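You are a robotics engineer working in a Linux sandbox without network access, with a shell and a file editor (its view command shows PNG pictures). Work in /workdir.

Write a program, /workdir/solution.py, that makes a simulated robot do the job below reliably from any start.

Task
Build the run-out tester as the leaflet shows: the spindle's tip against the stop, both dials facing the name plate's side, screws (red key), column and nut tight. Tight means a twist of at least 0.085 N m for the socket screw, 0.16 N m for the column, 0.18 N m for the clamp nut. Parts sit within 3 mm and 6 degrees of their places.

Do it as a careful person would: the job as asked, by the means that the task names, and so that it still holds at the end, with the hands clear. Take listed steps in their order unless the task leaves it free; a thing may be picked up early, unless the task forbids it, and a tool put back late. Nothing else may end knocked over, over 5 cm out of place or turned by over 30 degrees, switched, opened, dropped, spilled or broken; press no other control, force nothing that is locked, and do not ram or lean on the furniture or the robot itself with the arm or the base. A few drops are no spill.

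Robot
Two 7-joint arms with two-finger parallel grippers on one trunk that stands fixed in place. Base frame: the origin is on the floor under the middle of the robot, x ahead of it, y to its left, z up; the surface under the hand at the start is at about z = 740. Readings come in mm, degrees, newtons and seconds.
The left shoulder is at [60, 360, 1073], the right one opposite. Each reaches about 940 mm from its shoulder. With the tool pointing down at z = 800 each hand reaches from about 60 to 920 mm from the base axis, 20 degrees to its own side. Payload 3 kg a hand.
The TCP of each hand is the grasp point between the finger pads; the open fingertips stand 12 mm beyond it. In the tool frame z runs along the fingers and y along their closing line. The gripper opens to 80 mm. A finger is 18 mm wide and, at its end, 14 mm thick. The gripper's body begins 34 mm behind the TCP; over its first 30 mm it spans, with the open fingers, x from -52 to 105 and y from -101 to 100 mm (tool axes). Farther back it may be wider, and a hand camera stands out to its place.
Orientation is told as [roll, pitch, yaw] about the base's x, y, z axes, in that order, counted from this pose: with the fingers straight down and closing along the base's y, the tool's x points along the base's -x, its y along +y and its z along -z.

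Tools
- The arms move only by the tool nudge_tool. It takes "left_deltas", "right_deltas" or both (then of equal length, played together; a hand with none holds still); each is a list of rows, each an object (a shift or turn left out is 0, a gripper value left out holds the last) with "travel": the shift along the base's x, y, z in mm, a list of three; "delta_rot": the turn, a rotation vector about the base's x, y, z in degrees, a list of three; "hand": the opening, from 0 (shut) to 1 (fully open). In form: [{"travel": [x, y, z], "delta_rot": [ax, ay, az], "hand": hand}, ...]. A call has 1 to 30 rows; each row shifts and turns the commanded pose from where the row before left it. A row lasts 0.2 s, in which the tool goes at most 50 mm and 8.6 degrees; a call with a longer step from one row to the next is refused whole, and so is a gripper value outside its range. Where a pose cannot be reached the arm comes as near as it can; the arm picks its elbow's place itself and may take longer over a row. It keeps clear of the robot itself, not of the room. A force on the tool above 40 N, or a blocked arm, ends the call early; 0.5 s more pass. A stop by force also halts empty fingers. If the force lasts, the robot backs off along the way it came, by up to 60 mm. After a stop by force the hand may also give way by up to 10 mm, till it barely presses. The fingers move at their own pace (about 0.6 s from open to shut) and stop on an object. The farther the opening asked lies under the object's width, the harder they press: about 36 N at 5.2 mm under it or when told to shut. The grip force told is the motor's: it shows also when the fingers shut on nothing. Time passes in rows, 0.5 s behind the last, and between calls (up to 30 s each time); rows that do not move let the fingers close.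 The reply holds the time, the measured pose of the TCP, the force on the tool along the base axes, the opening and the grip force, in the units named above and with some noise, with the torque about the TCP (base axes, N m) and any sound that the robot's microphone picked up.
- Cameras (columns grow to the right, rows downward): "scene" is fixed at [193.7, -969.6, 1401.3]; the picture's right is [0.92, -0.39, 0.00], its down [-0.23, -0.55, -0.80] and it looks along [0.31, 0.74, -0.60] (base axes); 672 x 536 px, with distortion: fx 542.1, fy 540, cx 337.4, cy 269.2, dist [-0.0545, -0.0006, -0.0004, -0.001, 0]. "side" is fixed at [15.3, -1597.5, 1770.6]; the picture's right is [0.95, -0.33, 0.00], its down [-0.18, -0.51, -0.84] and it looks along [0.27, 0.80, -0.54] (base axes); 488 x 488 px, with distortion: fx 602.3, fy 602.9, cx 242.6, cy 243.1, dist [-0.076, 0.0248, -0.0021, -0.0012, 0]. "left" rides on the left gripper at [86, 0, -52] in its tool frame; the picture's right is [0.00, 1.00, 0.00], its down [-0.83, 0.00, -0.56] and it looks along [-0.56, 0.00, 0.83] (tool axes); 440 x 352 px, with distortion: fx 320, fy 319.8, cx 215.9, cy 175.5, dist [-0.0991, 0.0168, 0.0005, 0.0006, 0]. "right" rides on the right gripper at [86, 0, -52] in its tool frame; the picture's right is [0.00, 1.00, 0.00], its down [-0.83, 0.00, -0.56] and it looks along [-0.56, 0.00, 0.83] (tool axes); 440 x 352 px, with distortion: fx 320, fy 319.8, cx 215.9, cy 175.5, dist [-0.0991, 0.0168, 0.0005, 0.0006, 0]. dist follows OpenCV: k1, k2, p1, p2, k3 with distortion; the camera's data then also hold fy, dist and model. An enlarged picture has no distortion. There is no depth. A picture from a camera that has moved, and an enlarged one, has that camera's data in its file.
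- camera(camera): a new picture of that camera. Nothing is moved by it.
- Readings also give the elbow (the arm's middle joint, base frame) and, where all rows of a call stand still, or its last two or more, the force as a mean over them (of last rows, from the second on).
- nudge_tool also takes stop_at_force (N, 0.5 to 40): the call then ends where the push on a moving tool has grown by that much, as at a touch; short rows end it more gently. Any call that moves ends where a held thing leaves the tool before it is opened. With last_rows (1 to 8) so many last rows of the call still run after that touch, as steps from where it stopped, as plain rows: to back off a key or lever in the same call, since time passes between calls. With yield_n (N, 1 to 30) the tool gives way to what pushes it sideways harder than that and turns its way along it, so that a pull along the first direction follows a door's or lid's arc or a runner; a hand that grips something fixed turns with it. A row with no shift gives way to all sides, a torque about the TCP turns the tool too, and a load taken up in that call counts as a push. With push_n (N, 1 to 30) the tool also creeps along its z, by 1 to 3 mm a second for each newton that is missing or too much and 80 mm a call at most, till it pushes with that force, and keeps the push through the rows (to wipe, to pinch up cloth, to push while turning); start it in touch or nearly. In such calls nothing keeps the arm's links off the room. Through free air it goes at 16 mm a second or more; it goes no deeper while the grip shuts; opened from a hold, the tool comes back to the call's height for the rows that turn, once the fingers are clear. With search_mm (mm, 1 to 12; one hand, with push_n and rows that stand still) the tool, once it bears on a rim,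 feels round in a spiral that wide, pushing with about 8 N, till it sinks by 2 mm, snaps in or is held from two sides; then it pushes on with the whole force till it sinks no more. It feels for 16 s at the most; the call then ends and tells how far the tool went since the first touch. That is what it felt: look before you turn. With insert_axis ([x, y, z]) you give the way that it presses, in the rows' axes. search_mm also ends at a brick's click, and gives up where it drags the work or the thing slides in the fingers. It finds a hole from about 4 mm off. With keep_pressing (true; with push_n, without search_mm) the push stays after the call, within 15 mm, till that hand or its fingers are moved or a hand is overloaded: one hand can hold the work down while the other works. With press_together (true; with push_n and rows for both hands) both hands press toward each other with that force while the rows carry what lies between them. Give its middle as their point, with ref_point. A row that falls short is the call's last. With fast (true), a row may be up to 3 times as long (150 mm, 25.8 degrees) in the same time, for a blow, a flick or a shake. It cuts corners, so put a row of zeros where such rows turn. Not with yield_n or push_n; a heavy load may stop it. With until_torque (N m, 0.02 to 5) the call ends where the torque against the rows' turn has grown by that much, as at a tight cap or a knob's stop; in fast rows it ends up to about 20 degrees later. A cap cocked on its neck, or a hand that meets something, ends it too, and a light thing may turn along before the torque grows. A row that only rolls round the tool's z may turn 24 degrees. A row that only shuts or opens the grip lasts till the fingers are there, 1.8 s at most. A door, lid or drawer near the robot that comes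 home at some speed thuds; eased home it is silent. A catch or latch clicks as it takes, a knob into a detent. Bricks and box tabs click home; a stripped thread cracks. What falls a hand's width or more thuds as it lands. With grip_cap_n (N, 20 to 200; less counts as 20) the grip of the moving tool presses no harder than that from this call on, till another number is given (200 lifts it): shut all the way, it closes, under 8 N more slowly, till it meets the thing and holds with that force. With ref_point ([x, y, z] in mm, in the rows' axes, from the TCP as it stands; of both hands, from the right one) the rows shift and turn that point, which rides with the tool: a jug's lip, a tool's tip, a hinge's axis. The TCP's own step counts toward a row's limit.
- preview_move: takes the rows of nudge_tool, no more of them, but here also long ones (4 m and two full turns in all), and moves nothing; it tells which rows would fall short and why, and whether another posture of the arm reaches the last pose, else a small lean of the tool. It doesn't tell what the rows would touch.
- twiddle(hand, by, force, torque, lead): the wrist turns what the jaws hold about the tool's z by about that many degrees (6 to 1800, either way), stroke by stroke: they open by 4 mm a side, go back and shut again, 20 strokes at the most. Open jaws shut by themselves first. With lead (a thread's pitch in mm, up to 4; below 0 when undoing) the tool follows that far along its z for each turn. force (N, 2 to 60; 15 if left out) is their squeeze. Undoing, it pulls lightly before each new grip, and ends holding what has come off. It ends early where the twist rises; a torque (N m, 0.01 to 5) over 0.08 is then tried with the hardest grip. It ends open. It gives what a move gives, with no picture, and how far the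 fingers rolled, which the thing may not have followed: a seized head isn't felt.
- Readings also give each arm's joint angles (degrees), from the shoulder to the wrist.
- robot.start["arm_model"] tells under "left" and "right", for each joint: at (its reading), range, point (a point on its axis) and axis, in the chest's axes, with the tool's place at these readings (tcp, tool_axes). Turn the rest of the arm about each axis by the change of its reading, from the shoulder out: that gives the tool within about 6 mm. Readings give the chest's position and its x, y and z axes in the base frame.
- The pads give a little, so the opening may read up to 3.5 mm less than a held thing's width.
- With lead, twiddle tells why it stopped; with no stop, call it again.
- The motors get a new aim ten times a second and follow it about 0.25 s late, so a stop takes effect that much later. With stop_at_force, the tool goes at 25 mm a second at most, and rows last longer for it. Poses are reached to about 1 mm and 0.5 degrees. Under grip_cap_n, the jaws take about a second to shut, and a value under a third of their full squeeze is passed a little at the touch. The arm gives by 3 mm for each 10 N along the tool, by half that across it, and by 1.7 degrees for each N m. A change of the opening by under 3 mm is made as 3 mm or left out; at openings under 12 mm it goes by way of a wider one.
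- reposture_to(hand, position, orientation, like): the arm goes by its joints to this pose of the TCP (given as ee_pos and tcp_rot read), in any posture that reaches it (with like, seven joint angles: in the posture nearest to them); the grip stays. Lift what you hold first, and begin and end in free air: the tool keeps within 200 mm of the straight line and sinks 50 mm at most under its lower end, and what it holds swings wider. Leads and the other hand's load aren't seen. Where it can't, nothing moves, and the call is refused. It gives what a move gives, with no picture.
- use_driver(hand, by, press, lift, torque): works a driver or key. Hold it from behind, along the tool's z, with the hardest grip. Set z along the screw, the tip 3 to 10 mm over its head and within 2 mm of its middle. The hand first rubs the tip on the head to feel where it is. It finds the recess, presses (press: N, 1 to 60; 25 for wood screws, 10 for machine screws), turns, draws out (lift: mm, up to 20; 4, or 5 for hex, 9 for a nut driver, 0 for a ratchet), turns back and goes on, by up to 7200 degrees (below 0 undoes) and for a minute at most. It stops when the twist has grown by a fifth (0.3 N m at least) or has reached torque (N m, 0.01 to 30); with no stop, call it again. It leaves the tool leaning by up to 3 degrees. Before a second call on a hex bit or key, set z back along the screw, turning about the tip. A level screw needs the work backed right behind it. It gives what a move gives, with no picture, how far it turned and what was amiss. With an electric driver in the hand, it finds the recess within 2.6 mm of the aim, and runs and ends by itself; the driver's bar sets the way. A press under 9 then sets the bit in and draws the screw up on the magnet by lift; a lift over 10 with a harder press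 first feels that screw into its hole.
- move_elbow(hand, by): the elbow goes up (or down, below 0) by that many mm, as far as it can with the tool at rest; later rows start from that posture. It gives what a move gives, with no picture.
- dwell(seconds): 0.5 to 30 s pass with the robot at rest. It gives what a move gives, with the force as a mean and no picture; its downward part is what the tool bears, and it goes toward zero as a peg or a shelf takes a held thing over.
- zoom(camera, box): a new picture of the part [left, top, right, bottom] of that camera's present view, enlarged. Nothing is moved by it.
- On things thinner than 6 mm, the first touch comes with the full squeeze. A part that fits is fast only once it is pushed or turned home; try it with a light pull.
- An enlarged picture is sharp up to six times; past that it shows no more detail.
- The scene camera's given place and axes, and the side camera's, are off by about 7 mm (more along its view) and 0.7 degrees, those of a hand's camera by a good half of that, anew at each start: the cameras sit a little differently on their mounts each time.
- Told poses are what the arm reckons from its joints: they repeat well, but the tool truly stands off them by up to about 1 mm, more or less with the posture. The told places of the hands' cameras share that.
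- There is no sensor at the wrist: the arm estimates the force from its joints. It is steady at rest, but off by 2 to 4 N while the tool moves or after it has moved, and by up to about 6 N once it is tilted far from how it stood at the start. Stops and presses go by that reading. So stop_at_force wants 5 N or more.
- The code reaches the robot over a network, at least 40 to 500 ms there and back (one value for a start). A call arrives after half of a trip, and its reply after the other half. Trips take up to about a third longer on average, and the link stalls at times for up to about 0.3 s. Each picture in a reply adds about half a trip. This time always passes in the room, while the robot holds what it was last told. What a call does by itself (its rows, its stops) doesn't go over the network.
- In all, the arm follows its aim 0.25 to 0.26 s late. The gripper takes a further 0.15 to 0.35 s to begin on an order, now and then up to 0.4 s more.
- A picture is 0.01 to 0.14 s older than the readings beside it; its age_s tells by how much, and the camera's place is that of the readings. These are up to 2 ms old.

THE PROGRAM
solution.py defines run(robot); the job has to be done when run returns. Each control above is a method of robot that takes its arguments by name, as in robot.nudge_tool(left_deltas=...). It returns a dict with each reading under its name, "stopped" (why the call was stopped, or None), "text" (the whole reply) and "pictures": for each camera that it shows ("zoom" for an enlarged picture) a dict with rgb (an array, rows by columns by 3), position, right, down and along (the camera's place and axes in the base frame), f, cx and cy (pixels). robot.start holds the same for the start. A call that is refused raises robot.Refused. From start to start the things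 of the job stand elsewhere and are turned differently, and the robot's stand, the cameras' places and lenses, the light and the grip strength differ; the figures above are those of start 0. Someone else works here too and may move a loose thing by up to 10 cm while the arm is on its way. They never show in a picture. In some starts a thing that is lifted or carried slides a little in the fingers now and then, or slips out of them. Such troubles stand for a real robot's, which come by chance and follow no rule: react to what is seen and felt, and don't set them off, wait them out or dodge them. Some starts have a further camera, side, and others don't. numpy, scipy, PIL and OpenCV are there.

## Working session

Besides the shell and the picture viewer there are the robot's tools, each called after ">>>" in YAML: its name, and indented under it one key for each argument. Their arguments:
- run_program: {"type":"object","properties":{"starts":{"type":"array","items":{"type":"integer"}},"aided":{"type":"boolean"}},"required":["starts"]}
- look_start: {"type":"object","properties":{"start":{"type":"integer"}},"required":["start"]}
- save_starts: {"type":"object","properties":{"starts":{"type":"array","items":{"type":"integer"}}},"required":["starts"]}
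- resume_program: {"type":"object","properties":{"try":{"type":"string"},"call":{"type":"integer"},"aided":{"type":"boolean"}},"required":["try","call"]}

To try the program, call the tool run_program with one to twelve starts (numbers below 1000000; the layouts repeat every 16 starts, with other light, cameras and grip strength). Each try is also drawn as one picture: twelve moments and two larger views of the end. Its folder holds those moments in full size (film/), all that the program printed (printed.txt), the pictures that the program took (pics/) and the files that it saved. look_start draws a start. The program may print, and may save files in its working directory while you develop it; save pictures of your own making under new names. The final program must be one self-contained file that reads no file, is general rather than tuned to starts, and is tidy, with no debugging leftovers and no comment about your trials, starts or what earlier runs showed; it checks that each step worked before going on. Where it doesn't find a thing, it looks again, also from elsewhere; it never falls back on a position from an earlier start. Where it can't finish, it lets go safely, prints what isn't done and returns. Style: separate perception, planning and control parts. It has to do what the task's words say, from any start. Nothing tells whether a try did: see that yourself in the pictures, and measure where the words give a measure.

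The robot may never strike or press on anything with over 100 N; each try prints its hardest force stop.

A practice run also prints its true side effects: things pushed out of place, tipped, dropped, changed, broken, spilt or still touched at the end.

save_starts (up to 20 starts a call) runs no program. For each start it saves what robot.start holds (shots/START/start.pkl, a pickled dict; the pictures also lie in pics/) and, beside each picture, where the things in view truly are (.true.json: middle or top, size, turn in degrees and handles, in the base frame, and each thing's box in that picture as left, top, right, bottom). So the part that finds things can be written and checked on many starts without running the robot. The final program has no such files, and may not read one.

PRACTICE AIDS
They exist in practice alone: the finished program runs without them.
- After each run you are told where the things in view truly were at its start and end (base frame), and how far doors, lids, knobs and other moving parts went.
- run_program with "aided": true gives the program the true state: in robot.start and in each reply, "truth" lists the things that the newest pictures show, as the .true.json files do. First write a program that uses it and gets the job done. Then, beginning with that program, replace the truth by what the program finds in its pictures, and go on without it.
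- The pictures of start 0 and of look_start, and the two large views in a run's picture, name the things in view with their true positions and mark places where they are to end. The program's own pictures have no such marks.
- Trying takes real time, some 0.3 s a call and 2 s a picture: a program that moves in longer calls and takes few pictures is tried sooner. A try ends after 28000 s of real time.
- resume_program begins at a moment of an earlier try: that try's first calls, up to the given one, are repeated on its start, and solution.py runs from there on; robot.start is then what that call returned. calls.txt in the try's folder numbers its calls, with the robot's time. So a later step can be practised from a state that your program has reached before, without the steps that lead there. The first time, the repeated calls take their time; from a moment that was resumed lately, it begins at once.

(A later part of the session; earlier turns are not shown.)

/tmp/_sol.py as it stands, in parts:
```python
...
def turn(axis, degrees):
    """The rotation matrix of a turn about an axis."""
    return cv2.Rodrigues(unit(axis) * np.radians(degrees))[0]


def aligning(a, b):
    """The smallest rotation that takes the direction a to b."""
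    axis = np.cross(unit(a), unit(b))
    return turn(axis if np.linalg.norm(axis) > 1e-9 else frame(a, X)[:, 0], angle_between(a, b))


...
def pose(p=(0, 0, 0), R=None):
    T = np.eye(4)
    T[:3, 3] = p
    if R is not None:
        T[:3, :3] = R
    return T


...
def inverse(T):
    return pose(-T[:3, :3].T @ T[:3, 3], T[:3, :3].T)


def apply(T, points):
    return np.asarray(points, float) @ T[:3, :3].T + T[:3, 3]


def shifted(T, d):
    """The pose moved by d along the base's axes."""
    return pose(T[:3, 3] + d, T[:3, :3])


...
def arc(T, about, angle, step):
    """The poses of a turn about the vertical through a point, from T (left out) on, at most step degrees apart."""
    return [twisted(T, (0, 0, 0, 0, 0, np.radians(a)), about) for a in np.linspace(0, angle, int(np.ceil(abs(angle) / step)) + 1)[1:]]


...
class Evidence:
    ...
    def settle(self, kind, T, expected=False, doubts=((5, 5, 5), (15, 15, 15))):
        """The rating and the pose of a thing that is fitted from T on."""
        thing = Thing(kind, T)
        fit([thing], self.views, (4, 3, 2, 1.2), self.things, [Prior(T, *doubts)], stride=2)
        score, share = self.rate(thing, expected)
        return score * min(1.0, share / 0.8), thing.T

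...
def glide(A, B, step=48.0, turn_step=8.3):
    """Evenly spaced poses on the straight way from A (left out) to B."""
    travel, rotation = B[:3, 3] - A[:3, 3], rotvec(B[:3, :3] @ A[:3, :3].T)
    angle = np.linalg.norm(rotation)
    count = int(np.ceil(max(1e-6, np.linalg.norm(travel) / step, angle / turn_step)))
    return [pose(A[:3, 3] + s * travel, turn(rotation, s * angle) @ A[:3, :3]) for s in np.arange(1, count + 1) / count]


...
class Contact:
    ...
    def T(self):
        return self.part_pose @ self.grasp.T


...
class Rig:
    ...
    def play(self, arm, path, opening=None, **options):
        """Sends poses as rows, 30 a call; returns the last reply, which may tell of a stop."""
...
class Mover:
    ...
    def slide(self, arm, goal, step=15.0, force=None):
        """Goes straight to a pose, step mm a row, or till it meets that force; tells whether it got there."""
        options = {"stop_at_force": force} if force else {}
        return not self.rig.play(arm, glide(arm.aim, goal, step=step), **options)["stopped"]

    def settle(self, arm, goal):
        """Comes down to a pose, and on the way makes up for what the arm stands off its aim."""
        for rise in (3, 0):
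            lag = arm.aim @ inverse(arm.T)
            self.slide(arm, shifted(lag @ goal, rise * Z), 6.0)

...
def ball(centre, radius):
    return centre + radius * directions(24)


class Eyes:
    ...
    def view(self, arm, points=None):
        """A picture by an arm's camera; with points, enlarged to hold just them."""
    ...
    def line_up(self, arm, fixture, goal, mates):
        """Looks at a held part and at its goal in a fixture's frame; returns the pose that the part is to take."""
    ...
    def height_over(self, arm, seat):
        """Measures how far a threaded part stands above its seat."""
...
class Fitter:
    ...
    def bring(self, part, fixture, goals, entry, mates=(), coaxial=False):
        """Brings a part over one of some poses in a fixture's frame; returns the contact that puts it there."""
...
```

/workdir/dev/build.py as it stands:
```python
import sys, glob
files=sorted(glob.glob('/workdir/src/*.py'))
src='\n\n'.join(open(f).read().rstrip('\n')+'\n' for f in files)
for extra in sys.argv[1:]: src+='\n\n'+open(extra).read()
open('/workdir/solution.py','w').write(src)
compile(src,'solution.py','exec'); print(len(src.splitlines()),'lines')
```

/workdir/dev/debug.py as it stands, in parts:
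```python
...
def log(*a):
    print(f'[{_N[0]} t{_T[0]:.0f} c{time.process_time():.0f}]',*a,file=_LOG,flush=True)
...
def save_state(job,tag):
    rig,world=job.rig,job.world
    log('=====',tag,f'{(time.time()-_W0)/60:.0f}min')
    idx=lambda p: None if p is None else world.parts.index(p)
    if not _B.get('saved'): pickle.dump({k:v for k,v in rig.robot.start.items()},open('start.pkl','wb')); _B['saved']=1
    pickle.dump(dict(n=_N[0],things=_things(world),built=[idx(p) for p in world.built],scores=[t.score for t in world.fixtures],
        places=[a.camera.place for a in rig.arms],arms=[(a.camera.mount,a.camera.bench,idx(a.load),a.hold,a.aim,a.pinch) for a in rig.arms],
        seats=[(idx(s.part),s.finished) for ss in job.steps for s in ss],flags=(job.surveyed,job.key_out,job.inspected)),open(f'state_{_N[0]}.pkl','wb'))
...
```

```bash
cd /workdir; cat dev/debug.py dev/b.sh dev/lg.py dev/rv.py; cat src/55_world.py
```

```text
# ---- development only
import pickle, time, traceback, resource
_KINDS={k.name:k for k in PARTS+(BASE,VEE_BOARD,GAUGE_BOARD,LEAFLET)}
_LOG=open('log.txt','w'); _N=[0]; _T=[0.0]; _VIEWS=[]
_W0=time.time(); LIMIT=2600
class Abort(BaseException): pass
def log(*a):
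    print(f'[{_N[0]} t{_T[0]:.0f} c{time.process_time():.0f}]',*a,file=_LOG,flush=True)
def _fmt(T): return f'{T[:3,3].round(1).tolist()} z{T[:3,2].round(2).tolist()} yaw{heading(T[:3,0]):.0f}'
_call=Rig.call
def _logged_call(self,tool,**k):
    try: r=_call(self,tool,**k)
    except Failure as f:
        _N[0]+=1; log('REFUSED',f); raise
    _N[0]+=1; _T[0]=r.get('t',_T[0])
    if _T[0]>LIMIT: raise Abort
    txt=' | '.join(l for l in r['text'].split('\n') if l and not l.startswith(('left_','right_','chest','t:')) and 'joints allow' not in l).replace('the commanded pose now lies on the row\'s line, as far along as the tool got','').replace('the force on the tool changed by as much as was asked','FORCE').replace('the commanded pose is now the measured one','')
    opts={a:b for a,b in k.items() if not a.endswith('deltas')}
    if tool in('camera','zoom') or 'every row is in reach' in txt: return r
    side=k.get('hand') or ('left' if 'left_deltas' in k else 'right'); a=self.arms[side=='right']
    if tool=='reposture_to': opts={}
    if 'until_torque' in k and 'crack' not in txt and 'sound' not in txt: return r
    if r.get('stopped') or set(opts)-{'stop_at_force'} or tool not in('nudge_tool','reposture_to') or txt or np.linalg.norm(a.force)>7:
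        log('   ',tool,side[0],len(k.get(side+'_deltas',[])),opts,'F',a.force.round(1).tolist(),'Tz',a.torque[2],'w',a.width,'z',a.T[2,3].round(1),'yaw',round(heading(-a.T[:3,0])),'::',txt[:600])
    return r
Rig.call=_logged_call
def _things(w): return [(t.kind.name if t.kind.colour!=SOFT else t.shape.corners,t.T) for t in w.fixtures+w.parts]
_view=Eyes.view
def _logged_view(self,arm,points=None):
    v=_view(self,arm,points)
    pic=dict(rgb=cv2.imencode('.png',v.rgb)[1],position=v.told[:3,3],right=v.told[:3,0],down=v.told[:3,1],along=v.told[:3,2],f=v.f[0],fy=v.f[1],cx=v.c[0],cy=v.c[1],dist=v.dist)
    with open('views.pkl','ab') as f: pickle.dump(dict(n=_N[0],pic=pic,side=arm.side,place=arm.camera.place,mount=arm.camera.mount,bench=arm.camera.bench,hands=[(a.width,a.T) for a in self.rig.arms],things=_things(self.world),nb=len(self.world.boards)),f)
    return v
Eyes.view=_logged_view
def _wrap(cls,name,after=None,before=None):
    f=getattr(cls,name)
    def g(self,*a,**k):
        if before: before(self,*a,**k)
        try: r=f(self,*a,**k)
        except Failure as e:
            log('  !',name,e); raise
        if after: after(self,r,*a,**k)
        return r
    setattr(cls,name,g)
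_wrap(Eyes,'confirm',lambda s,r,part,point=None: log('confirm',part.kind.name,r,f'{part.score:.2f}',None if point is None else point.round(),part.T is not None and _fmt(pose(part.centre,part.T[:3,:3]))))
_wrap(Eyes,'find_base',lambda s,r,v: log('base',_fmt(s.world.base.T),[(t.kind.name,round(float(t.score),2),t.T[:2,3].round().tolist(),round(heading(t.T[:3,0]))) for t in s.world.boards+s.world.scenery]))
_wrap(Eyes,'survey',lambda s,r: log('survey',_fmt(s.world.base.T),[(p.kind.name[:6],round(float(p.score),2)) for p in s.world.parts],'MB',resource.getrusage(0).ru_maxrss//1000))
_wrap(Mover,'travel')
def save_state(job,tag):
    rig,world=job.rig,job.world
    log('=====',tag,f'{(time.time()-_W0)/60:.0f}min')
    idx=lambda p: None if p is None else world.parts.index(p)
    if not _B.get('saved'): pickle.dump({k:v for k,v in rig.robot.start.items()},open('start.pkl','wb')); _B['saved']=1
    pickle.dump(dict(n=_N[0],things=_things(world),built=[idx(p) for p in world.built],scores=[t.score for t in world.fixtures],
        places=[a.camera.place for a in rig.arms],arms=[(a.camera.mount,a.camera.bench,idx(a.load),a.hold,a.aim,a.pinch) for a in rig.arms],
        seats=[(idx(s.part),s.finished) for ss in job.steps for s in ss],flags=(job.surveyed,job.key_out,job.inspected)),open(f'state_{_N[0]}.pkl','wb'))
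def _thing(k,T): return Thing(_KINDS[k] if isinstance(k,str) else Kind('rag',Shape(8,SOFT).solid(k),SOFT),T)
def load_world(d):
    th=[_thing(*t) for t in d['things']]; w=World(); n=len(w.parts); nb=d.get('nb',2)
    w.base,w.boards,w.scenery,w.parts=th[0],th[1:1+nb],th[1+nb:-n],th[-n:]; w.built=[w.parts[i] for i in d.get('built',[])]
    return w
def load_job(robot,path):
    import os
    d=pickle.load(open(path,'rb')); now=robot.start; _N[0]=d['n']
    class Proxy:
        start={**pickle.load(open(os.path.dirname(path)+'/start.pkl','rb')),**{k:v for k,v in now.items() if k not in('pictures','arm_model')}}
        def __getattr__(s,n): return getattr(robot,n)
    job=Job(Proxy()); rig=job.rig; w=job.world; vars(w).update(vars(load_world(d)))
    for t,sc in zip(w.fixtures,d['scores']): t.score=sc
    for a,(m,b,l,h,aim,a.pinch),a.camera.place in zip(rig.arms,d['arms'],d['places']):
        a.camera.mount,a.camera.bench,a.load,a.hold,a.aim=m,b,None if l is None else w.parts[l],h,aim
    for s,(i,s.finished) in zip([s for ss in job.steps for s in ss],d['seats']): s.part=None if i is None else w.parts[i]
    job.surveyed,job.key_out,job.inspected=d['flags']
    return job
def _c(c): return f"{c.arm.side[0]} w{c.grasp.width:.0f} o{c.opening:.0f} lean{angle_between(c.T[:3,2],-Z):.0f} c{c.cost:.1f} G{c.grasp.T[:3,3].round().tolist()}"
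def _pl(pl): return 'None' if pl is None else f'{pl.cost:.1f} {_c(pl.take)} | {_c(pl.put)}'+(f' | HO lean{angle_between(pl.give.T[:3,2],-Z):.0f} {pl.give.T[:3,3].round()}' if pl.give else '')
_wrap(Planner,'plan',lambda s,r,part,*a,**k: log('plan',part.kind.name,_pl(r)))
_wrap(Planner,'aside',lambda s,r,part,*a,**k: log('aside',part.kind.name,_pl(r)))
_B={}
_wrap(Eyes,'sight',lambda s,r,arm,part: log('sight',f'{part.score:.2f}',arm.T[:3,:3].T.dot(part.centre-apply(_B['T'],part.shape.centre)).round(1),np.round(unlike(part.kind,part.T,_B['T'])[1],1)),lambda s,arm,part:_B.update(T=part.T))
_wrap(Eyes,'in_hand',lambda s,r,arm,v=None: log('in_hand',f'{arm.load.score:.2f}',apply(arm.hold@inverse(_B['h']),0*Z).round(1).tolist(),rotvec(arm.hold[:3,:3]@_B['h'][:3,:3].T).round(1)),lambda s,arm,v=None:_B.update(h=arm.hold))
_wrap(Eyes,'refit',lambda s,r,f,v,**k: log('refit',f.kind.name[:5],f'{f.score:.2f}',(f.T-_B['b'])[:3,3].round(1),rotvec(f.T[:3,:3]@_B['b'][:3,:3].T).round(2)),lambda s,f,v,**k:_B.update(b=f.T))
_wrap(Fitter,'lower',lambda s,r,c,*a,**k: log('lowered',(c.arm.T-c.T)[:3,3].round(1),rotvec(c.arm.T[:3,:3]@c.T[:3,:3].T).round(1),'F',c.arm.force.round(1)))
_wrap(Planner,'pass_on',lambda s,r,arm,*a,**k: log('pass_on',_pl(r)))
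np.set_printoptions(suppress=True)
_wrap(Eyes,'offset',lambda s,r,th,v,p: th and log('offset',r.round(2)))
_wrap(Handler,'close_in',lambda s,r,part,c,T: log('gripped w',c.arm.width,'missed',apply(inverse(c.arm.T),T[:3,3]).round(1),'F',c.arm.force.round(1)))

_wrap(Eyes,'shows',lambda s,r,part,v: log('shows',part.kind.name,r,f'{part.score:.2f}'))
_wrap(Eyes,'height_over',lambda s,r,arm,seat: log('height',round(r,2),f'{seat.part.score:.2f}'))
_wrap(Eyes,'find_again',lambda s,r,f: log('find_again',f.kind.name,_fmt(f.T)))
_wrap(Tightener,'turn_down',None,lambda s,seat,r: log('strokes',r.arm.side,r.span,r.helper and _fmt(r.helper.T)))
_wrap(Eyes,'slid_by',lambda s,r,p: log('slid_by',round(r,2)))
_wrap(Planner,'spindle_push',lambda s,r,seat: log('pusher',r and (r.arm.side,_fmt(r.T))))
_wrap(Tightener,'stroke',lambda s,r,arm,st,span,th,pace,tw: log('stroke',pace,round(tw,2),round(r[0]),r[1],'Tz',*_B['tz'][-2:],'F',_B['F'],'w',_B['w']))
_play=Rig.play
def _p(s,arm,path,opening=None,**o):
    r=_play(s,arm,path,opening,**o); _B['tz']=_B.get('tz',[])[-3:]+[arm.torque[2]]
    if 'until_torque' in o: _B.update(F=arm.force.round().tolist(),w=arm.width)
    if opening==0: _B['ff']=r.get(arm.side+'_finger_force')
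    return r
Rig.play=_p
for _n in ('survey','put','finish','stow_key','inspect'):
    _wrap(Job,_n,None,lambda s,*a,_n=_n: save_state(s,_n+' '+(a[0].kind.name if a else '')))
RESUME=None
def main(job): job.run()
def run(robot):
    job=load_job(robot,'/workdir/runs/'+RESUME) if RESUME else Job(robot)
    try: main(job)
    except Abort: print('ABORTED')
    except Exception: log(traceback.format_exc()); print('CRASH')
    log('end MB',resource.getrusage(0).ru_maxrss//1000,'grip',_B.get('ff'),'base',job.world.base.T is not None and _fmt(job.world.base.T))
#!/bin/bash
# b.sh [run/state_N.pkl] : dev build, optionally resuming
cd /workdir; if [ -n "$1" ]; then echo "RESUME='$1'" > /tmp/res.py; else echo > /tmp/res.py; fi; shift
python dev/build.py dev/debug.py /tmp/res.py "$@"
"""lg.py run [from [to]] [pattern]: a compact log"""
import sys,re,glob
run=sys.argv[1]; nums=[int(a) for a in sys.argv[2:] if a.isdigit()]; pat=[a for a in sys.argv[2:] if not a.isdigit()]
a,b=(nums+[0,10**6][len(nums):])
for l in open(glob.glob(f'/workdir/runs/{run}/log.txt')[0]):
    l=re.sub(r'stops so far: \d+, the hardest at \d+ N( \| )?','',l.rstrip()); m=re.match(r'\[(\d+) t(\d+) c\d+\] *',l)
    if m:
        if not a<=int(m[1])<=b: continue
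        l=f'{m[1]} '+l[m.end():]
    if re.search(r"(\{\}|\{'stop_at_force': [\d.]+\}) F .*:: $",l) and max(abs(float(x)) for x in re.search(r'F \[(.*?)\]',l)[1].split(','))<7: continue
    l=re.sub(r"'hand'.*'torque': [\d.]+|, 'insert_axis': \[0, 0, -1\]|nudge_tool |\(left hand\)|\(right hand\)|stop_at_|socket ",'',l); l=re.sub(r' +',' ',l)
    if not pat or re.search(pat[0],l): print(l[:int(pat[1][1:]) if pat[1:] else 170])
"""Replay helpers for views.pkl of a run."""
import sys,time; sys.path.insert(0,'/workdir/dev'); from lib import *
S=load(); from sol import *
KINDS={k.name:k for k in PARTS+(BASE,VEE_BOARD,GAUGE_BOARD,LEAFLET)}
def records(run):
    out=[]; f=open(glob.glob(f'/workdir/runs/{run}/views.pkl')[0],'rb')
    while True:
        try: out.append(pickle.load(f))
        except EOFError: return out
def _thing(k,T): return Thing(KINDS[k] if isinstance(k,str) else Kind('rag',Shape(8,SOFT).solid(k),SOFT),T)
def world_of(d):
    th=[_thing(*t) for t in d['things']]; w=World(); n=len(w.parts); nb=d.get('nb',2)
    w.base,w.boards,w.scenery,w.parts=th[0],th[1:1+nb],th[1+nb:-n],th[-n:]; w.built=[w.parts[i] for i in d.get('built',[])]
    return w
def view_of(d,cam=None):
    c=cam or Camera(d.get('place',CAMERA_IN_TOOL[:3,3]))
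    if not cam: c.mount,c.bench=d['mount'],d['bench']
    v=View({**d['pic'],'rgb':cv2.imdecode(d['pic']['rgb'],1)},c,[Thing(hand_kind(round(w)),T) for w,T in d['hands'][::1 if d['side']=='left' else -1]]); v.n=d['n']; v.side=d['side']
    return v
def between(R,a,b): return [d for d in R if a<=d['n']<=b]
def evid(w,views,*but): return Evidence(views,[t for t in w.fixtures if t.kind.colour!=SOFT],w.known(*but))
def part(w,name,i=0): return [p for p in w.parts if p.kind.name.startswith(name)][i]
if __name__=='__main__':
    ims=[]
    for spec in sys.argv[1:]:   # run:a:b[:name[:i]]
        run,a,b,*nm=spec.split(':'); 
        for d in between(records(run),int(a),int(b)):
            w=world_of(d); v=view_of(d); th=[t for t in w.things() if t.kind.colour!=SOFT]
            if nm and nm[0]=='raw': im=v.rgb.copy()
            else: im=draw(v,[part(w,nm[0],int(nm[1]) if nm[1:] else 0)] if nm else th,1,th)
            cv2.putText(im,f"{run[-2:]}:{d['n']}",(3,14),0,0.5,(255,255,0)); ims.append(im)
    grid(ims,min(3,len(ims)) if len(ims)!=4 else 2)
# ======================================================================================
# Planning: what is on the bench, and the room that it leaves
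# ======================================================================================

class Failure(Exception):
    """A step did not work."""


def over(fixture, points):
    """Which points lie over the base or a board."""
    half = (98, 73) if fixture.kind is BASE else (133, 153)
    return (np.abs(apply(inverse(fixture.T), points)[..., :2]) < half).all(axis=-1)


class World:
    """The things on the bench, as far as they are known."""

    def __init__(self):
        self.base = Thing(BASE)
        self.boards, self.scenery = [], []
        self.parts = [Thing(kind) for kind in PARTS for _ in range(kind.count)]
        self.built = []

    @property
    def fixtures(self):
        return [self.base] + self.boards + self.scenery

    def known(self, *but):
        return [part for part in self.parts if part.T is not None and part not in but]

    def things(self, *but):
        return [thing for thing in self.fixtures + self.parts if thing.T is not None and thing not in but]

    def loose(self, kind=None):
        return [part for part in self.parts if part not in self.built and kind in (None, part.kind)]

    def holders(self, kind):
        return [board.T @ T for board in self.boards for holder, T in HOLDERS.get(kind, ()) if board.kind is holder]

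    def in_holder(self, part):
        return any((np.array(unlike(part.kind, part.T, T)) < (4.5, 4)).all() for T in self.holders(part.kind))

    def unseen(self):
        """Stand-ins, in their holders, for the parts whose place is not known."""
        return [Thing(part.kind, T) for part in self.parts if part.T is None for T in self.holders(part.kind)]

    def move(self, fixture, T):
        """Gives a fixture a new pose; what is built on the base, or lies on a board, goes with it."""
        riders = self.built if fixture is self.base else \
            [part for part in self.known(*self.built) if over(fixture, part.centre) and part.centre[2] < BOARD_Z + 58]
        for part in riders:
            part.T = T @ inverse(fixture.T) @ part.T
        fixture.T = T

    @property
    def front(self):
        """The x at which the boards begin, a little way in from the bench's edge."""
        return min(apply(board.T, board.shape.corners)[:, 0].min() for board in self.boards)

    def near_edge(self, point):
        return point[0] < self.front + 70

    def on_bench(self, points):
        """Which points lie near the boards or the base, and not before the bench's edge."""
        near = [thing.shape.distance(apply(inverse(thing.T), points)) < 170 for thing in self.boards + [self.base]]
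        return np.any(near, axis=0) & (points[:, 0] > self.front - 60)

    def set_down(self, part):
        """Corrects the lean and the height of a part that all but rests on a board or the bench."""
        level = pose(part.centre, at_rest(part.kind, part.T[:3, :3])) @ pose(-part.shape.centre)
        if gap(level, part.T)[1] < max(3.5, 120 / part.shape.radius):
            part.T = level
        corners = apply(part.T, part.shape.corners)
        height = (corners[:, 2] - self.floor(corners)).min()
        if -3 < height < 1.2:
            part.T = shifted(part.T, -height * Z)

    def floor(self, points):
        """The height of the bench, the board or the base under each point."""
        return np.select([over(fixture, points) for fixture in [self.base] + self.boards], [BASE_Z, BOARD_Z, BOARD_Z], TABLE_Z)


class Room:
    """The free room among some things, and beside the links of an arm."""

    def __init__(self, things, links=np.zeros((0, 3))):
        self.links = links
        self.items = [(thing.shape, inverse(thing.T), apply(thing.T, thing.shape.skin)) for thing in things]
        self.lows = np.array([skin.min(0) for *_, skin in self.items]).reshape(-1, 3)
        self.highs = np.array([skin.max(0) for *_, skin in self.items]).reshape(-1, 3)

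    def near(self, low, high):
        return [self.items[i] for i in np.flatnonzero(((self.lows < high) & (self.highs > low)).all(axis=1))]

    def around(self, shape, T, most=15.0):
        """How far a shape at a pose is from everything, up to most; below 0 it collides."""
        corners, back = apply(T, shape.corners), inverse(T)
        low, high = corners.min(0) - most, corners.max(0) + most
        least = min(most, corners[:, 2].min() - TABLE_Z)
        if len(self.links):
            least = min(least, shape.distance(apply(back, self.links)).min() - LINK_RADIUS)
        for other, other_back, skin in self.near(low, high):
            if least < -1:
                break
            skin = skin[((skin > low) & (skin < high)).all(axis=1)]
            least = min(least, other.distance(apply(other_back, corners)).min(),
                        shape.distance(apply(back, skin)).min() if len(skin) else most)
        return least

    def around_links(self, links, most=15.0):
        """The same for the links of an arm."""
        reach = LINK_RADIUS + most
        gaps = [reach, links[:, 2].min() - TABLE_Z]
        for other, back, skin in self.near(links.min(0) - reach, links.max(0) + reach):
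            close = links[other.distance(apply(back, links)) < reach]
            if len(close):
                gaps.append(np.linalg.norm(skin[::4, None] - close, axis=2).min() if other.radius < 200 else
                            other.distance(apply(back, close)).min())
        if len(self.links):
            gaps.append(np.linalg.norm(links[:, None] - self.links, axis=2).min() - LINK_RADIUS)
        return min(gaps) - LINK_RADIUS

    def hides(self, point, eye):
        low, high = np.minimum(point, eye), np.maximum(point, eye)
        return any(shape.hides(apply(back, [point]), apply(back, eye), 1.0)[0] for shape, back, _ in self.near(low, high))

    def posture(self, chain, T):
        """The easiest posture that reaches a pose with its links clear, or None."""
        return next((q for q in chain.postures(T) if self.around_links(chain.links(q)) > 12), None)


def lying_on(part, others):
    """Those of the others that lifting the part would lift or tip."""
    def hit(other):
        room = Room([other])
        now = room.around(part.shape, shifted(part.T, 3 * Z))
        return min(room.around(part.shape, shifted(part.T, rise * Z)) for rise in (7, 12, 20, 35)) < min(now, -1.0) \
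            or now < -2.5

    return [other for other in others if other.centre[2] > part.centre[2] - 8 and hit(other)]


def at_rest(kind, R):
    """The rotation nearest to R in which a part can lie."""
    down, bottoms = -R[2], kind.shape.bottoms
    if kind.round:
        bottoms = np.column_stack([np.outer(np.hypot(*bottoms.T[:2]), unit(down[:2] + 1e-9)), bottoms[:, 2]])
    return aligning(R @ bottoms[np.argmax(bottoms @ down)], -Z) @ R


def resting_places(world, part, level, lift, count=20):
    """Poses of a part, turned as level, so far over spots on a board or between the two that have free room round them."""
    body = (part.shape.skin - part.shape.centre) @ level.T
    plan_view = thinned(body * (1, 1, 0), 5)
    things = world.things(part) + world.unseen()
    skins = np.vstack([apply(thing.T, thing.shape.skin) for thing in things])
    right, left = sorted(board.centre[1] for board in world.boards)
    on_boards = [apply(board.T, (x, y, 0)) for board in world.boards for x in range(-105, 106, 15) for y in range(-120, 121, 15)]
    between = [(x, y, TABLE_Z) for x in range(400, 680, 15) for y in np.arange(right, left, 15)]
    rated = []
    for spots in (np.array(on_boards), np.array(between)):
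        empty = [thing.shape.distance(apply(inverse(thing.T), spots + 5 * Z)) > 3 for thing in things]
        spots = spots[np.all(empty, axis=0) & (spots[:, 0] > max(400, world.front + 70))]
        if len(spots):
            clutter = cKDTree(skins[skins[:, 2] > spots[0, 2] - 3, :2])
            away = np.linalg.norm(spots - part.centre, axis=1)
            for yaw in (0, 45, -45, 90, -90):
                outline = plan_view @ turn(Z, yaw).T
                free = clutter.query((spots[:, None] + outline)[..., :2], distance_upper_bound=45)[0].min(axis=1).clip(0, 45)
                rated += [(away[i] / 25 - free[i], spots[i], yaw) for i in np.flatnonzero((free > 8) & (away > 40))]
    chosen = []
    for _, spot, yaw in sorted(rated, key=lambda entry: entry[0]):
        if len(chosen) < count and all(np.linalg.norm(spot - other) > 40 or yaw != turned for other, turned in chosen):
            chosen.append((spot, yaw))
    return [pose(spot + (lift - body[:, 2].min()) * Z, turn(Z, yaw) @ level) @ pose(-part.shape.centre) for spot, yaw in chosen]
```

```bash
cd /workdir; for s in 72 69 70; do echo == $s; python dev/lg.py 032_start$s "use_driver|height|=====" x330 | head -34; done
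```

```text
== 72
0 ===== survey 0min
37 ===== put vee block 3min
66 ===== put vee block 5min
98 ===== put screw 7min
163 ===== put screw 10min
208 ===== finish screw 12min
232 use_driver l 0 {} F [0.1, -1.0, -0.2] Tz -0.06 w 14.4 z 885.8 yaw 130 :: turned: 979.0
235 height 4.46 0.54
244 use_driver l 0 {} F [0.0, -0.8, 0.3] Tz -0.03 w 14.4 z 886.1 yaw 117 :: turned: 744.0
247 height 2.12 0.55
260 use_driver l 0 {} F [0.2, -1.4, 1.1] Tz 0.01 w 14.4 z 873.8 yaw -114 :: turned: 0.0 | stopped: the bit has found no recess
263 height 1.68 0.55
303 use_driver l 0 {} F [0.5, -0.5, 1.0] Tz -0.03 w 14.4 z 877.2 yaw 143 :: turned: 190.0 | stopped: the twist has grown
306 height 1.35 0.52
306 ===== finish screw 25min
315 use_driver l 0 {} F [-0.2, 1.1, 5.1] Tz 0.09 w 14.4 z 885.5 yaw -23 :: turned: 0.0 | stopped: the bit has found no recess
318 height 5.7 0.43
333 use_driver l 0 {} F [0.0, -0.1, 0.9] Tz 0.11 w 14.4 z 888.8 yaw -33 :: turned: 0.0 | stopped: the bit has found no recess
336 height 6.42 0.45
345 use_driver l 0 {} F [-0.4, -0.5, 0.1] Tz -0.13 w 14.4 z 889.1 yaw 116 :: turned: 683.0
348 height 4.58 0.52
358 use_driver l 0 {} F [0.7, -0.6, -0.4] Tz -0.12 w 14.4 z 885.4 yaw 113 :: turned: 562.0
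361 height 2.38 0.53
403 use_driver l 0 {} F [0.8, -0.5, 2.6] Tz -0.09 w 14.4 z 876.0 yaw -173 :: turned: 312.0 | stopped: the twist has grown
406 height 0.88 0.53
406 ===== stow_key 41min
419 ===== put guide rod 42min
446 ===== put end stop 43min
474 ===== put spindle 44min
501 ===== finish spindle 46min
512 ===== put column 46min
536 ===== put column 48min
562 ===== put column 49min
608 ===== finish column 51min
== 69
0 ===== survey 0min
37 ===== put vee block 3min
66 ===== put vee block 6min
97 ===== put screw 8min
163 ===== put screw 13min
209 ===== finish screw 16min
235 use_driver r 0 {} F [0.6, -0.4, -1.9] Tz -0.22 w 14.3 z 889.6 yaw -33 :: turned: 402.0
238 height 4.85 0.48
245 use_driver r 0 {} F [1.1, -1.4, -0.9] Tz -0.11 w 14.3 z 885.3 yaw -30 :: turned: 271.0
248 height 4.11 0.49
255 use_driver r 0 {} F [0.0, -1.0, -0.2] Tz -0.23 w 14.3 z 885.8 yaw -26 :: turned: 776.0
258 height 1.74 0.50
265 use_driver r 0 {} F [3.0, -0.2, 0.1] Tz 0.0 w 14.3 z 876.5 yaw -11 :: turned: 149.0 | stopped: the twist has grown
268 height 1.25 0.48
268 ===== finish screw 27min
277 use_driver r 0 {} F [-0.2, -1.7, -2.2] Tz -0.12 w 14.3 z 886.6 yaw -40 :: turned: 563.0
280 height 4.75 0.49
289 use_driver r 0 {} F [0.5, -1.6, -0.9] Tz -0.12 w 14.3 z 884.6 yaw -34 :: turned: 604.0
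292 height 2.86 0.48
301 use_driver r 0 {} F [-0.3, -0.5, -0.9] Tz 0.0 w 14.3 z 875.9 yaw 132 :: turned: 0.0 | stopped: the bit has found no recess
304 height 2.88 0.47
313 use_driver r 0 {} F [1.6, 1.4, 0.9] Tz -0.12 w 14.3 z 876.5 yaw 37 :: turned: 410.0 | stopped: the twist has grown
316 height 0.11 0.45
316 ===== stow_key 40min
327 ===== stow_key 41min
354 ===== stow_key 43min
439 ===== stow_key 49min
557 ===== stow_key 58min
749 ===== stow_key 77min
== 70
0 ===== survey 0min
37 ===== put vee block 3min
68 ===== put vee block 6min
99 ===== put screw 7min
137 ===== put screw 9min
182 ===== put screw 12min
248 ===== finish screw 15min
272 use_driver l 0 {} F [-0.6, -0.7, -2.5] Tz -0.08 w 14.5 z 885.7 yaw 128 :: turned: 754.0
275 height 3.85 0.42
285 use_driver l 0 {} F [-0.4, -1.0, -0.6] Tz 0.09 w 14.5 z 887.0 yaw 122 :: turned: 211.0 | stopped: the bit has left its recess
288 height 3.54 0.42
304 ===== finish screw 26min
312 use_driver l 0 {} F [-0.5, -1.0, -1.7] Tz -0.09 w 14.5 z 882.8 yaw 123 :: turned: 644.0
315 height 1.49 0.46
324 use_driver l 0 {} F [-0.1, -0.4, -1.1] Tz 0.03 w 14.6 z 878.8 yaw -106 :: turned: 193.0 | stopped: the twist has grown
327 height 0.97 0.52
327 ===== finish screw 31min
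336 use_driver l 0 {} F [-1.3, -0.7, -1.6] Tz 0.07 w 14.5 z 884.7 yaw -108 :: turned: 121.0 | stopped: the bit has found no recess
339 height 5.42 0.48
375 use_driver l 0 {} F [0.6, -0.8, -2.1] Tz -0.26 w 14.5 z 891.2 yaw 106 :: turned: 694.0
378 height 3.28 0.39
387 use_driver l 0 {} F [-0.5, -1.4, -1.7] Tz -0.08 w 14.5 z 887.0 yaw 115 :: turned: 201.0
390 height 2.81 0.38
399 use_driver l 0 {} F [-0.1, 0.2, -3.0] Tz -0.18 w 14.5 z 887.1 yaw 111 :: turned: 451.0
402 height 1.74 0.39
411 use_driver l 0 {} F [0.7, -0.4, -0.8] Tz 0.01 w 14.4 z 882.9 yaw 177 :: turned: 317.0 | stopped: the twist has grown
414 height 1.35 0.48
414 ===== stow_key 49min
426 ===== stow_key 51min
437 ===== put guide rod 52min
464 ===== put end stop 52min
489 ===== put end stop 54min
516 ===== put end stop 58min
544 ===== put spindle 59min
```

View /tmp/m.png

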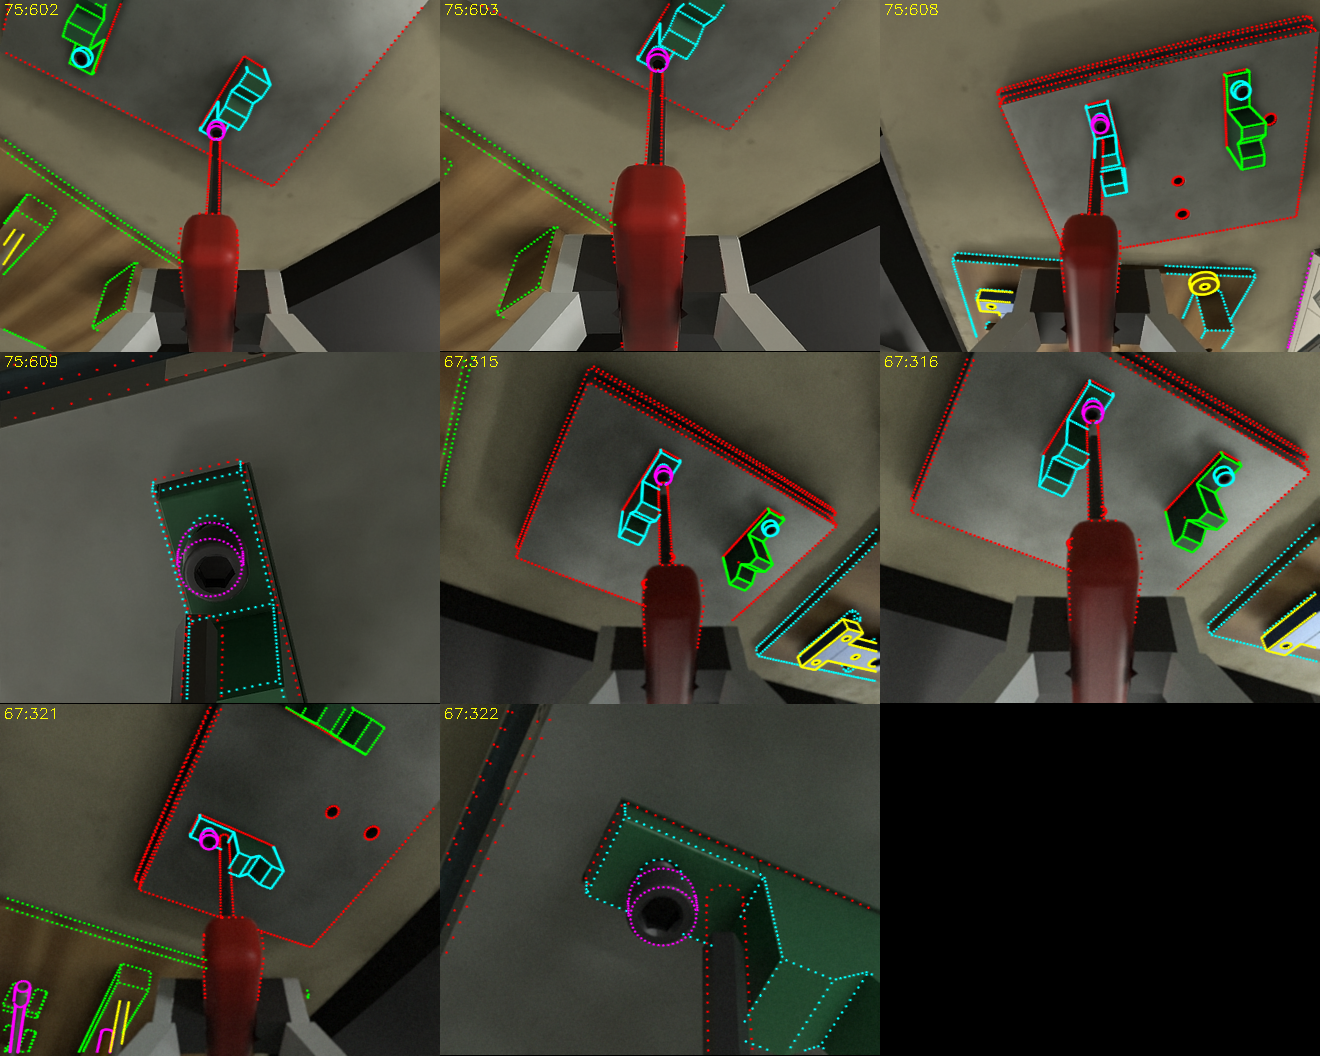

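```bash
cd /workdir; cat src/10_geometry.py | sed -n 1,110p; python dev/lg.py 032_start69 209 240 . x220
```

```text
# ======================================================================================
# Geometry: poses are 4 x 4 matrices, lengths millimetres, angles degrees
# ======================================================================================

X, Y, Z = np.eye(3)


def unit(v):
    v = np.asarray(v, float)
    return v / np.maximum(np.linalg.norm(v, axis=-1, keepdims=True), 1e-12)


def turn(axis, degrees):
    """The rotation matrix of a turn about an axis."""
    return cv2.Rodrigues(unit(axis) * np.radians(degrees))[0]


def aligning(a, b):
    """The smallest rotation that takes the direction a to b."""
    axis = np.cross(unit(a), unit(b))
    return turn(axis if np.linalg.norm(axis) > 1e-9 else frame(a, X)[:, 0], angle_between(a, b))


def rotvec(R):
    return Rotation.from_matrix(R).as_rotvec(degrees=True)


def angle_between(a, b):
    return float(np.degrees(np.arccos(np.clip(unit(a) @ unit(b), -1, 1))))


def pose(p=(0, 0, 0), R=None):
    T = np.eye(4)
    T[:3, 3] = p
    if R is not None:
        T[:3, :3] = R
    return T


def spin(axis, degrees):
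    """The pose that is only a turn."""
    return pose(R=turn(axis, degrees))


def frame(z, x):
    """The rotation whose z axis is z and whose x axis is as near to x as can be."""
    z = unit(z)
    x = np.asarray(x, float) - z * (z @ x)
    if np.linalg.norm(x) < 1e-6:
        x = np.cross(z, X if abs(z[0]) < 0.9 else Y)
    x = unit(x)
    return np.column_stack([x, np.cross(z, x), z])


def inverse(T):
    return pose(-T[:3, :3].T @ T[:3, 3], T[:3, :3].T)


def apply(T, points):
    return np.asarray(points, float) @ T[:3, :3].T + T[:3, 3]


def shifted(T, d):
    """The pose moved by d along the base's axes."""
    return pose(T[:3, 3] + d, T[:3, :3])


def backed(T, distance):
    """The pose moved back along its own z axis."""
    return shifted(T, -distance * T[:3, 2])


def twisted(T, step, about):
    """The pose moved by step[:3] and turned by step[3:] (radians) about a point."""
    R = cv2.Rodrigues(np.asarray(step[3:], float))[0]
    return pose(R @ (T[:3, 3] - about) + about + np.asarray(step[:3]), R @ T[:3, :3])


def arc(T, about, angle, step):
    """The poses of a turn about the vertical through a point, from T (left out) on, at most step degrees apart."""
    return [twisted(T, (0, 0, 0, 0, 0, np.radians(a)), about) for a in np.linspace(0, angle, int(np.ceil(abs(angle) / step)) + 1)[1:]]


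def gap(A, B):
    """The distance and the angle between two poses."""
    cosine = (np.trace(A[:3, :3].T @ B[:3, :3]) - 1) / 2
    return float(np.linalg.norm(A[:3, 3] - B[:3, 3])), float(np.degrees(np.arccos(np.clip(cosine, -1, 1))))


def heading(v):
    return float(np.degrees(np.arctan2(v[1], v[0])))


def rectangle(xs, ys, z):
    return np.array([[xs[0], ys[0], z], [xs[1], ys[0], z], [xs[1], ys[1], z], [xs[0], ys[1], z]], float)


def thinned(points, step):
    """One point for each cell of a grid."""
    return points[np.unique(np.floor(points / step).astype(int), axis=0, return_index=True)[1]]


def scatter(triangles, count):
    """Points spread evenly over triangles, and the number of the triangle that each lies on."""
    a, b, c = triangles.transpose(1, 0, 2)
    areas = np.cumsum(np.linalg.norm(np.cross(b - a, c - a), axis=1))
    k = np.arange(count) + 0.5
    on = np.searchsorted(areas, k / count * areas[-1])
    u, v = np.sqrt(k * 0.754878 % 1)[:, None], (k * 0.569840 % 1)[:, None]
    return a[on] * (1 - u) + b[on] * u * (1 - v) + c[on] * u * v, on
209 shows screw True 0.60
209 ===== finish screw 16min
212 refit base 0.50 [0. 0. 0.] [0. 0. 0.]
212 refit vee b 0.43 [0. 0. 0.] [0. 0. 0.]
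215 confirm key True 1.18 None [353.2, 292.2, 806.0] z[-0.0, -0.0, 1.0] yaw-93
215 plan key 2.3 r w15 o27 lean0 c0.0 G[0.0, 0.0, 108.0] | r w15 o27 lean0 c0.0 G[0.0, 0.0, 108.0]
221 sight 1.04 [-0.5 0.4 1.3] 1.0
224 gripped w 14.3 missed [-0.1 0. 0.4] F [-0.8 -1. 1.5]
226 in_hand 0.65 [0.3, -0.0, -0.0] [ 0.1 -1. -0.1]
232 in_hand 0.59 [-0.2, -0.0, 0.7] [-0.1 0.4 -0. ]
232 refit base 0.46 [-1.1 -1. -0.1] [ 0.01 -0.1 -0.01]
235 use_driver r 0 {} F [0.6, -0.4, -1.9] Tz -0.22 w 14.3 z 889.6 yaw -33 :: turned: 402.0
238 refit base 0.48 [ 0.1 -0.1 0.1] [ 0.05 -0.08 0.05]
238 height 4.85 0.48
```

```bash
cd /workdir; cat > dev/x_key.py <<'EOF'
def rep(arm,tag,G):
    tip=(arm.T@arm.hold)[:3,3]
    log(tag,'q7',arm.joints[6],'tip',(tip-G[:3,3]).round(1).tolist(),'lag',(arm.aim-arm.T)[:3,3].round(1).tolist(),'F',arm.force.round(1).tolist(),'T',arm.torque.tolist(),'w',arm.width)
def screw_exp(job,seat,first):
    rig,f,eyes,mover=job.rig,job.fitter,job.eyes,job.mover
    screw,base,key=seat.part,job.world.base,job.key
    head=apply(inverse(base.T)@screw.T,22*Z)
    goals=[pose(head,turn(Z,yaw)) for yaw in range(0,360,30)]
    c=f.bring(key,base,goals,0,[screw],coaxial=True); arm=c.arm
    save_state(job,'key')
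    tip=lambda: (arm.aim@arm.hold)[:3,3]
    R=aligning(key.T[:3,2],Z)
    mover.slide(arm,pose(c.part_pose[:3,3]+10*Z,R@key.T[:3,:3])@inverse(arm.hold))
    rig.play(arm,arc(arm.aim,tip(),100-arm.joints[6],24),fast=True)
    goal=pose(head,base.T[:3,:3].T@aligning(key.T[:3,2],Z)@key.T[:3,:3])
    G=eyes.line_up(arm,base,goal,[screw])
    eyes.view(arm,ball(G[:3,3],14))
    mover.settle(arm,shifted(G@inverse(arm.hold),2*Z)); rep(arm,'over',G)
    eyes.view(arm,ball(G[:3,3],14))
    mover.slide(arm,shifted(arm.aim,-6.5*Z),1.5); rep(arm,'down',G)
    eyes.view(arm,ball(G[:3,3],14))
    if first:
        for i in range(4):
            rig.play(arm,arc(arm.aim,tip(),-15,8)); rep(arm,'turn',G)
        eyes.view(arm,ball(G[:3,3],14))
        span=240
    else: span=300
    for k in range(11):
        q0=arm.joints[6]
        path=[shifted(T,-Z*(i+1)*8/360) for i,T in enumerate(arc(arm.aim,tip(),-span,8.3))]
        r=rig.play(arm,path,until_torque=0.28); rep(arm,f'stroke {k} {r["stopped"]}',G)
        eyes.view(arm,ball(G[:3,3],14))
        if r['stopped']:
            for tq in (0.2,0.2,0.3) if first else (0.2,):
                r=rig.play(arm,arc(arm.aim,tip(),-20,2),until_torque=tq); rep(arm,f'  more {tq} {r["stopped"]} {"crack" in r["text"]}',G)
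            if r['stopped']: break
        turned=q0-arm.joints[6]
        path=arc(arm.aim,tip(),3,3); path+=glide(path[-1],shifted(path[-1],7*Z),3.5)
        back=60*int((105-arm.joints[6])/60)
        path+=[path[-1]]+arc(path[-1],tip(),back-3,24); path+=[path[-1]]*2
        rig.play(arm,path,fast=True); rep(arm,'  back',G)
        mover.slide(arm,shifted(arm.aim,-7*Z),2); rep(arm,'  in',G)
        span=min(300,arm.joints[6]+200)
    rig.play(arm,arc(arm.aim,tip(),3,3)); rep(arm,'eased',G)
    mover.slide(arm,shifted(arm.aim,16*Z),4)
    eyes.height_over(arm,seat)
def main(job):
    screw_exp(job,job.seats[2],True)
    screw_exp(job,job.seats[3],False)
EOF
dev/b.sh 032_start69/state_209.pkl dev/x_key.py
```

```text
3390 lines
```

>>> resume_program:
  try: "032_start69"
  call: 209

```text
start 69: the program ran to its end; ended at 501 s after 69 calls; force stops 0; side effects: tee key is still touched; picture: runs/033_start69/film.png
truly, at the start (base frame, mm): tester base middle [425.0, 64.0, 751.0], turned -59.0 degrees; vee block middle [339.0, 422.0, 767.0], turned 3.0 degrees; vee block middle [356.0, 503.0, 767.0], turned -55.0 degrees; end stop middle [471.0, 347.0, 782.0], turned -93.0 degrees; guide rod middle [468.0, 287.0, 800.0], turned -93.0 degrees; test spindle middle [557.0, 367.0, 770.0], turned 39.0 degrees; height sleeve middle [436.0, -410.0, 754.0], turned 4.0 degrees; gauge arm middle [366.0, -178.0, 766.0], turned -180.0 degrees; thrust washer middle [490.0, -106.0, 754.0], turned -95.0 degrees; dial indicator middle [427.0, -274.0, 759.0], turned -21.0 degrees; dial indicator middle [538.0, -350.0, 759.0], turned -155.0 degrees; socket screw middle [524.0, 462.0, 754.0], turned 86.0 degrees; socket screw middle [525.0,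 430.0, 754.0], turned 1.0 degrees; column middle [478.0, -311.0, 807.0], turned -90.0 degrees; clamp nut middle [305.0, -379.0, 754.0], turned 123.0 degrees; red tee key middle [353.0, 292.0, 806.0], turned -93.0 degrees
truly, at the end (base frame, mm): tester base middle [426.0, 64.0, 751.0], turned -59.0 degrees; vee block middle [417.0, 14.0, 774.0], turned -59.0 degrees; vee block middle [371.0, 89.0, 774.0], turned -59.0 degrees; end stop middle [471.0, 347.0, 782.0], turned -93.0 degrees; guide rod middle [468.0, 287.0, 800.0], turned -93.0 degrees; test spindle middle [557.0, 367.0, 770.0], turned -3.0 degrees; height sleeve middle [436.0, -410.0, 754.0], turned 4.0 degrees; gauge arm middle [366.0, -178.0, 766.0], turned -180.0 degrees; thrust washer middle [490.0, -106.0, 754.0], turned -95.0 degrees; dial indicator middle [427.0, -274.0, 759.0], turned -21.0 degrees; dial indicator middle [538.0, -350.0, 759.0], turned -155.0 degrees; socket screw middle [402.0, 5.0, 767.0], turned 2.0 degrees; socket screw middle [356.0, 80.0, 767.0], turned -46.0 degrees; column middle [478.0, -311.0, 807.0], turned -90.0 degrees; clamp nut middle [305.0, -379.0, 754.0], turned 123.0 degrees; red tee key middle [356.0, 80.0, 832.0], turned 70.0 degrees
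CRASH
```

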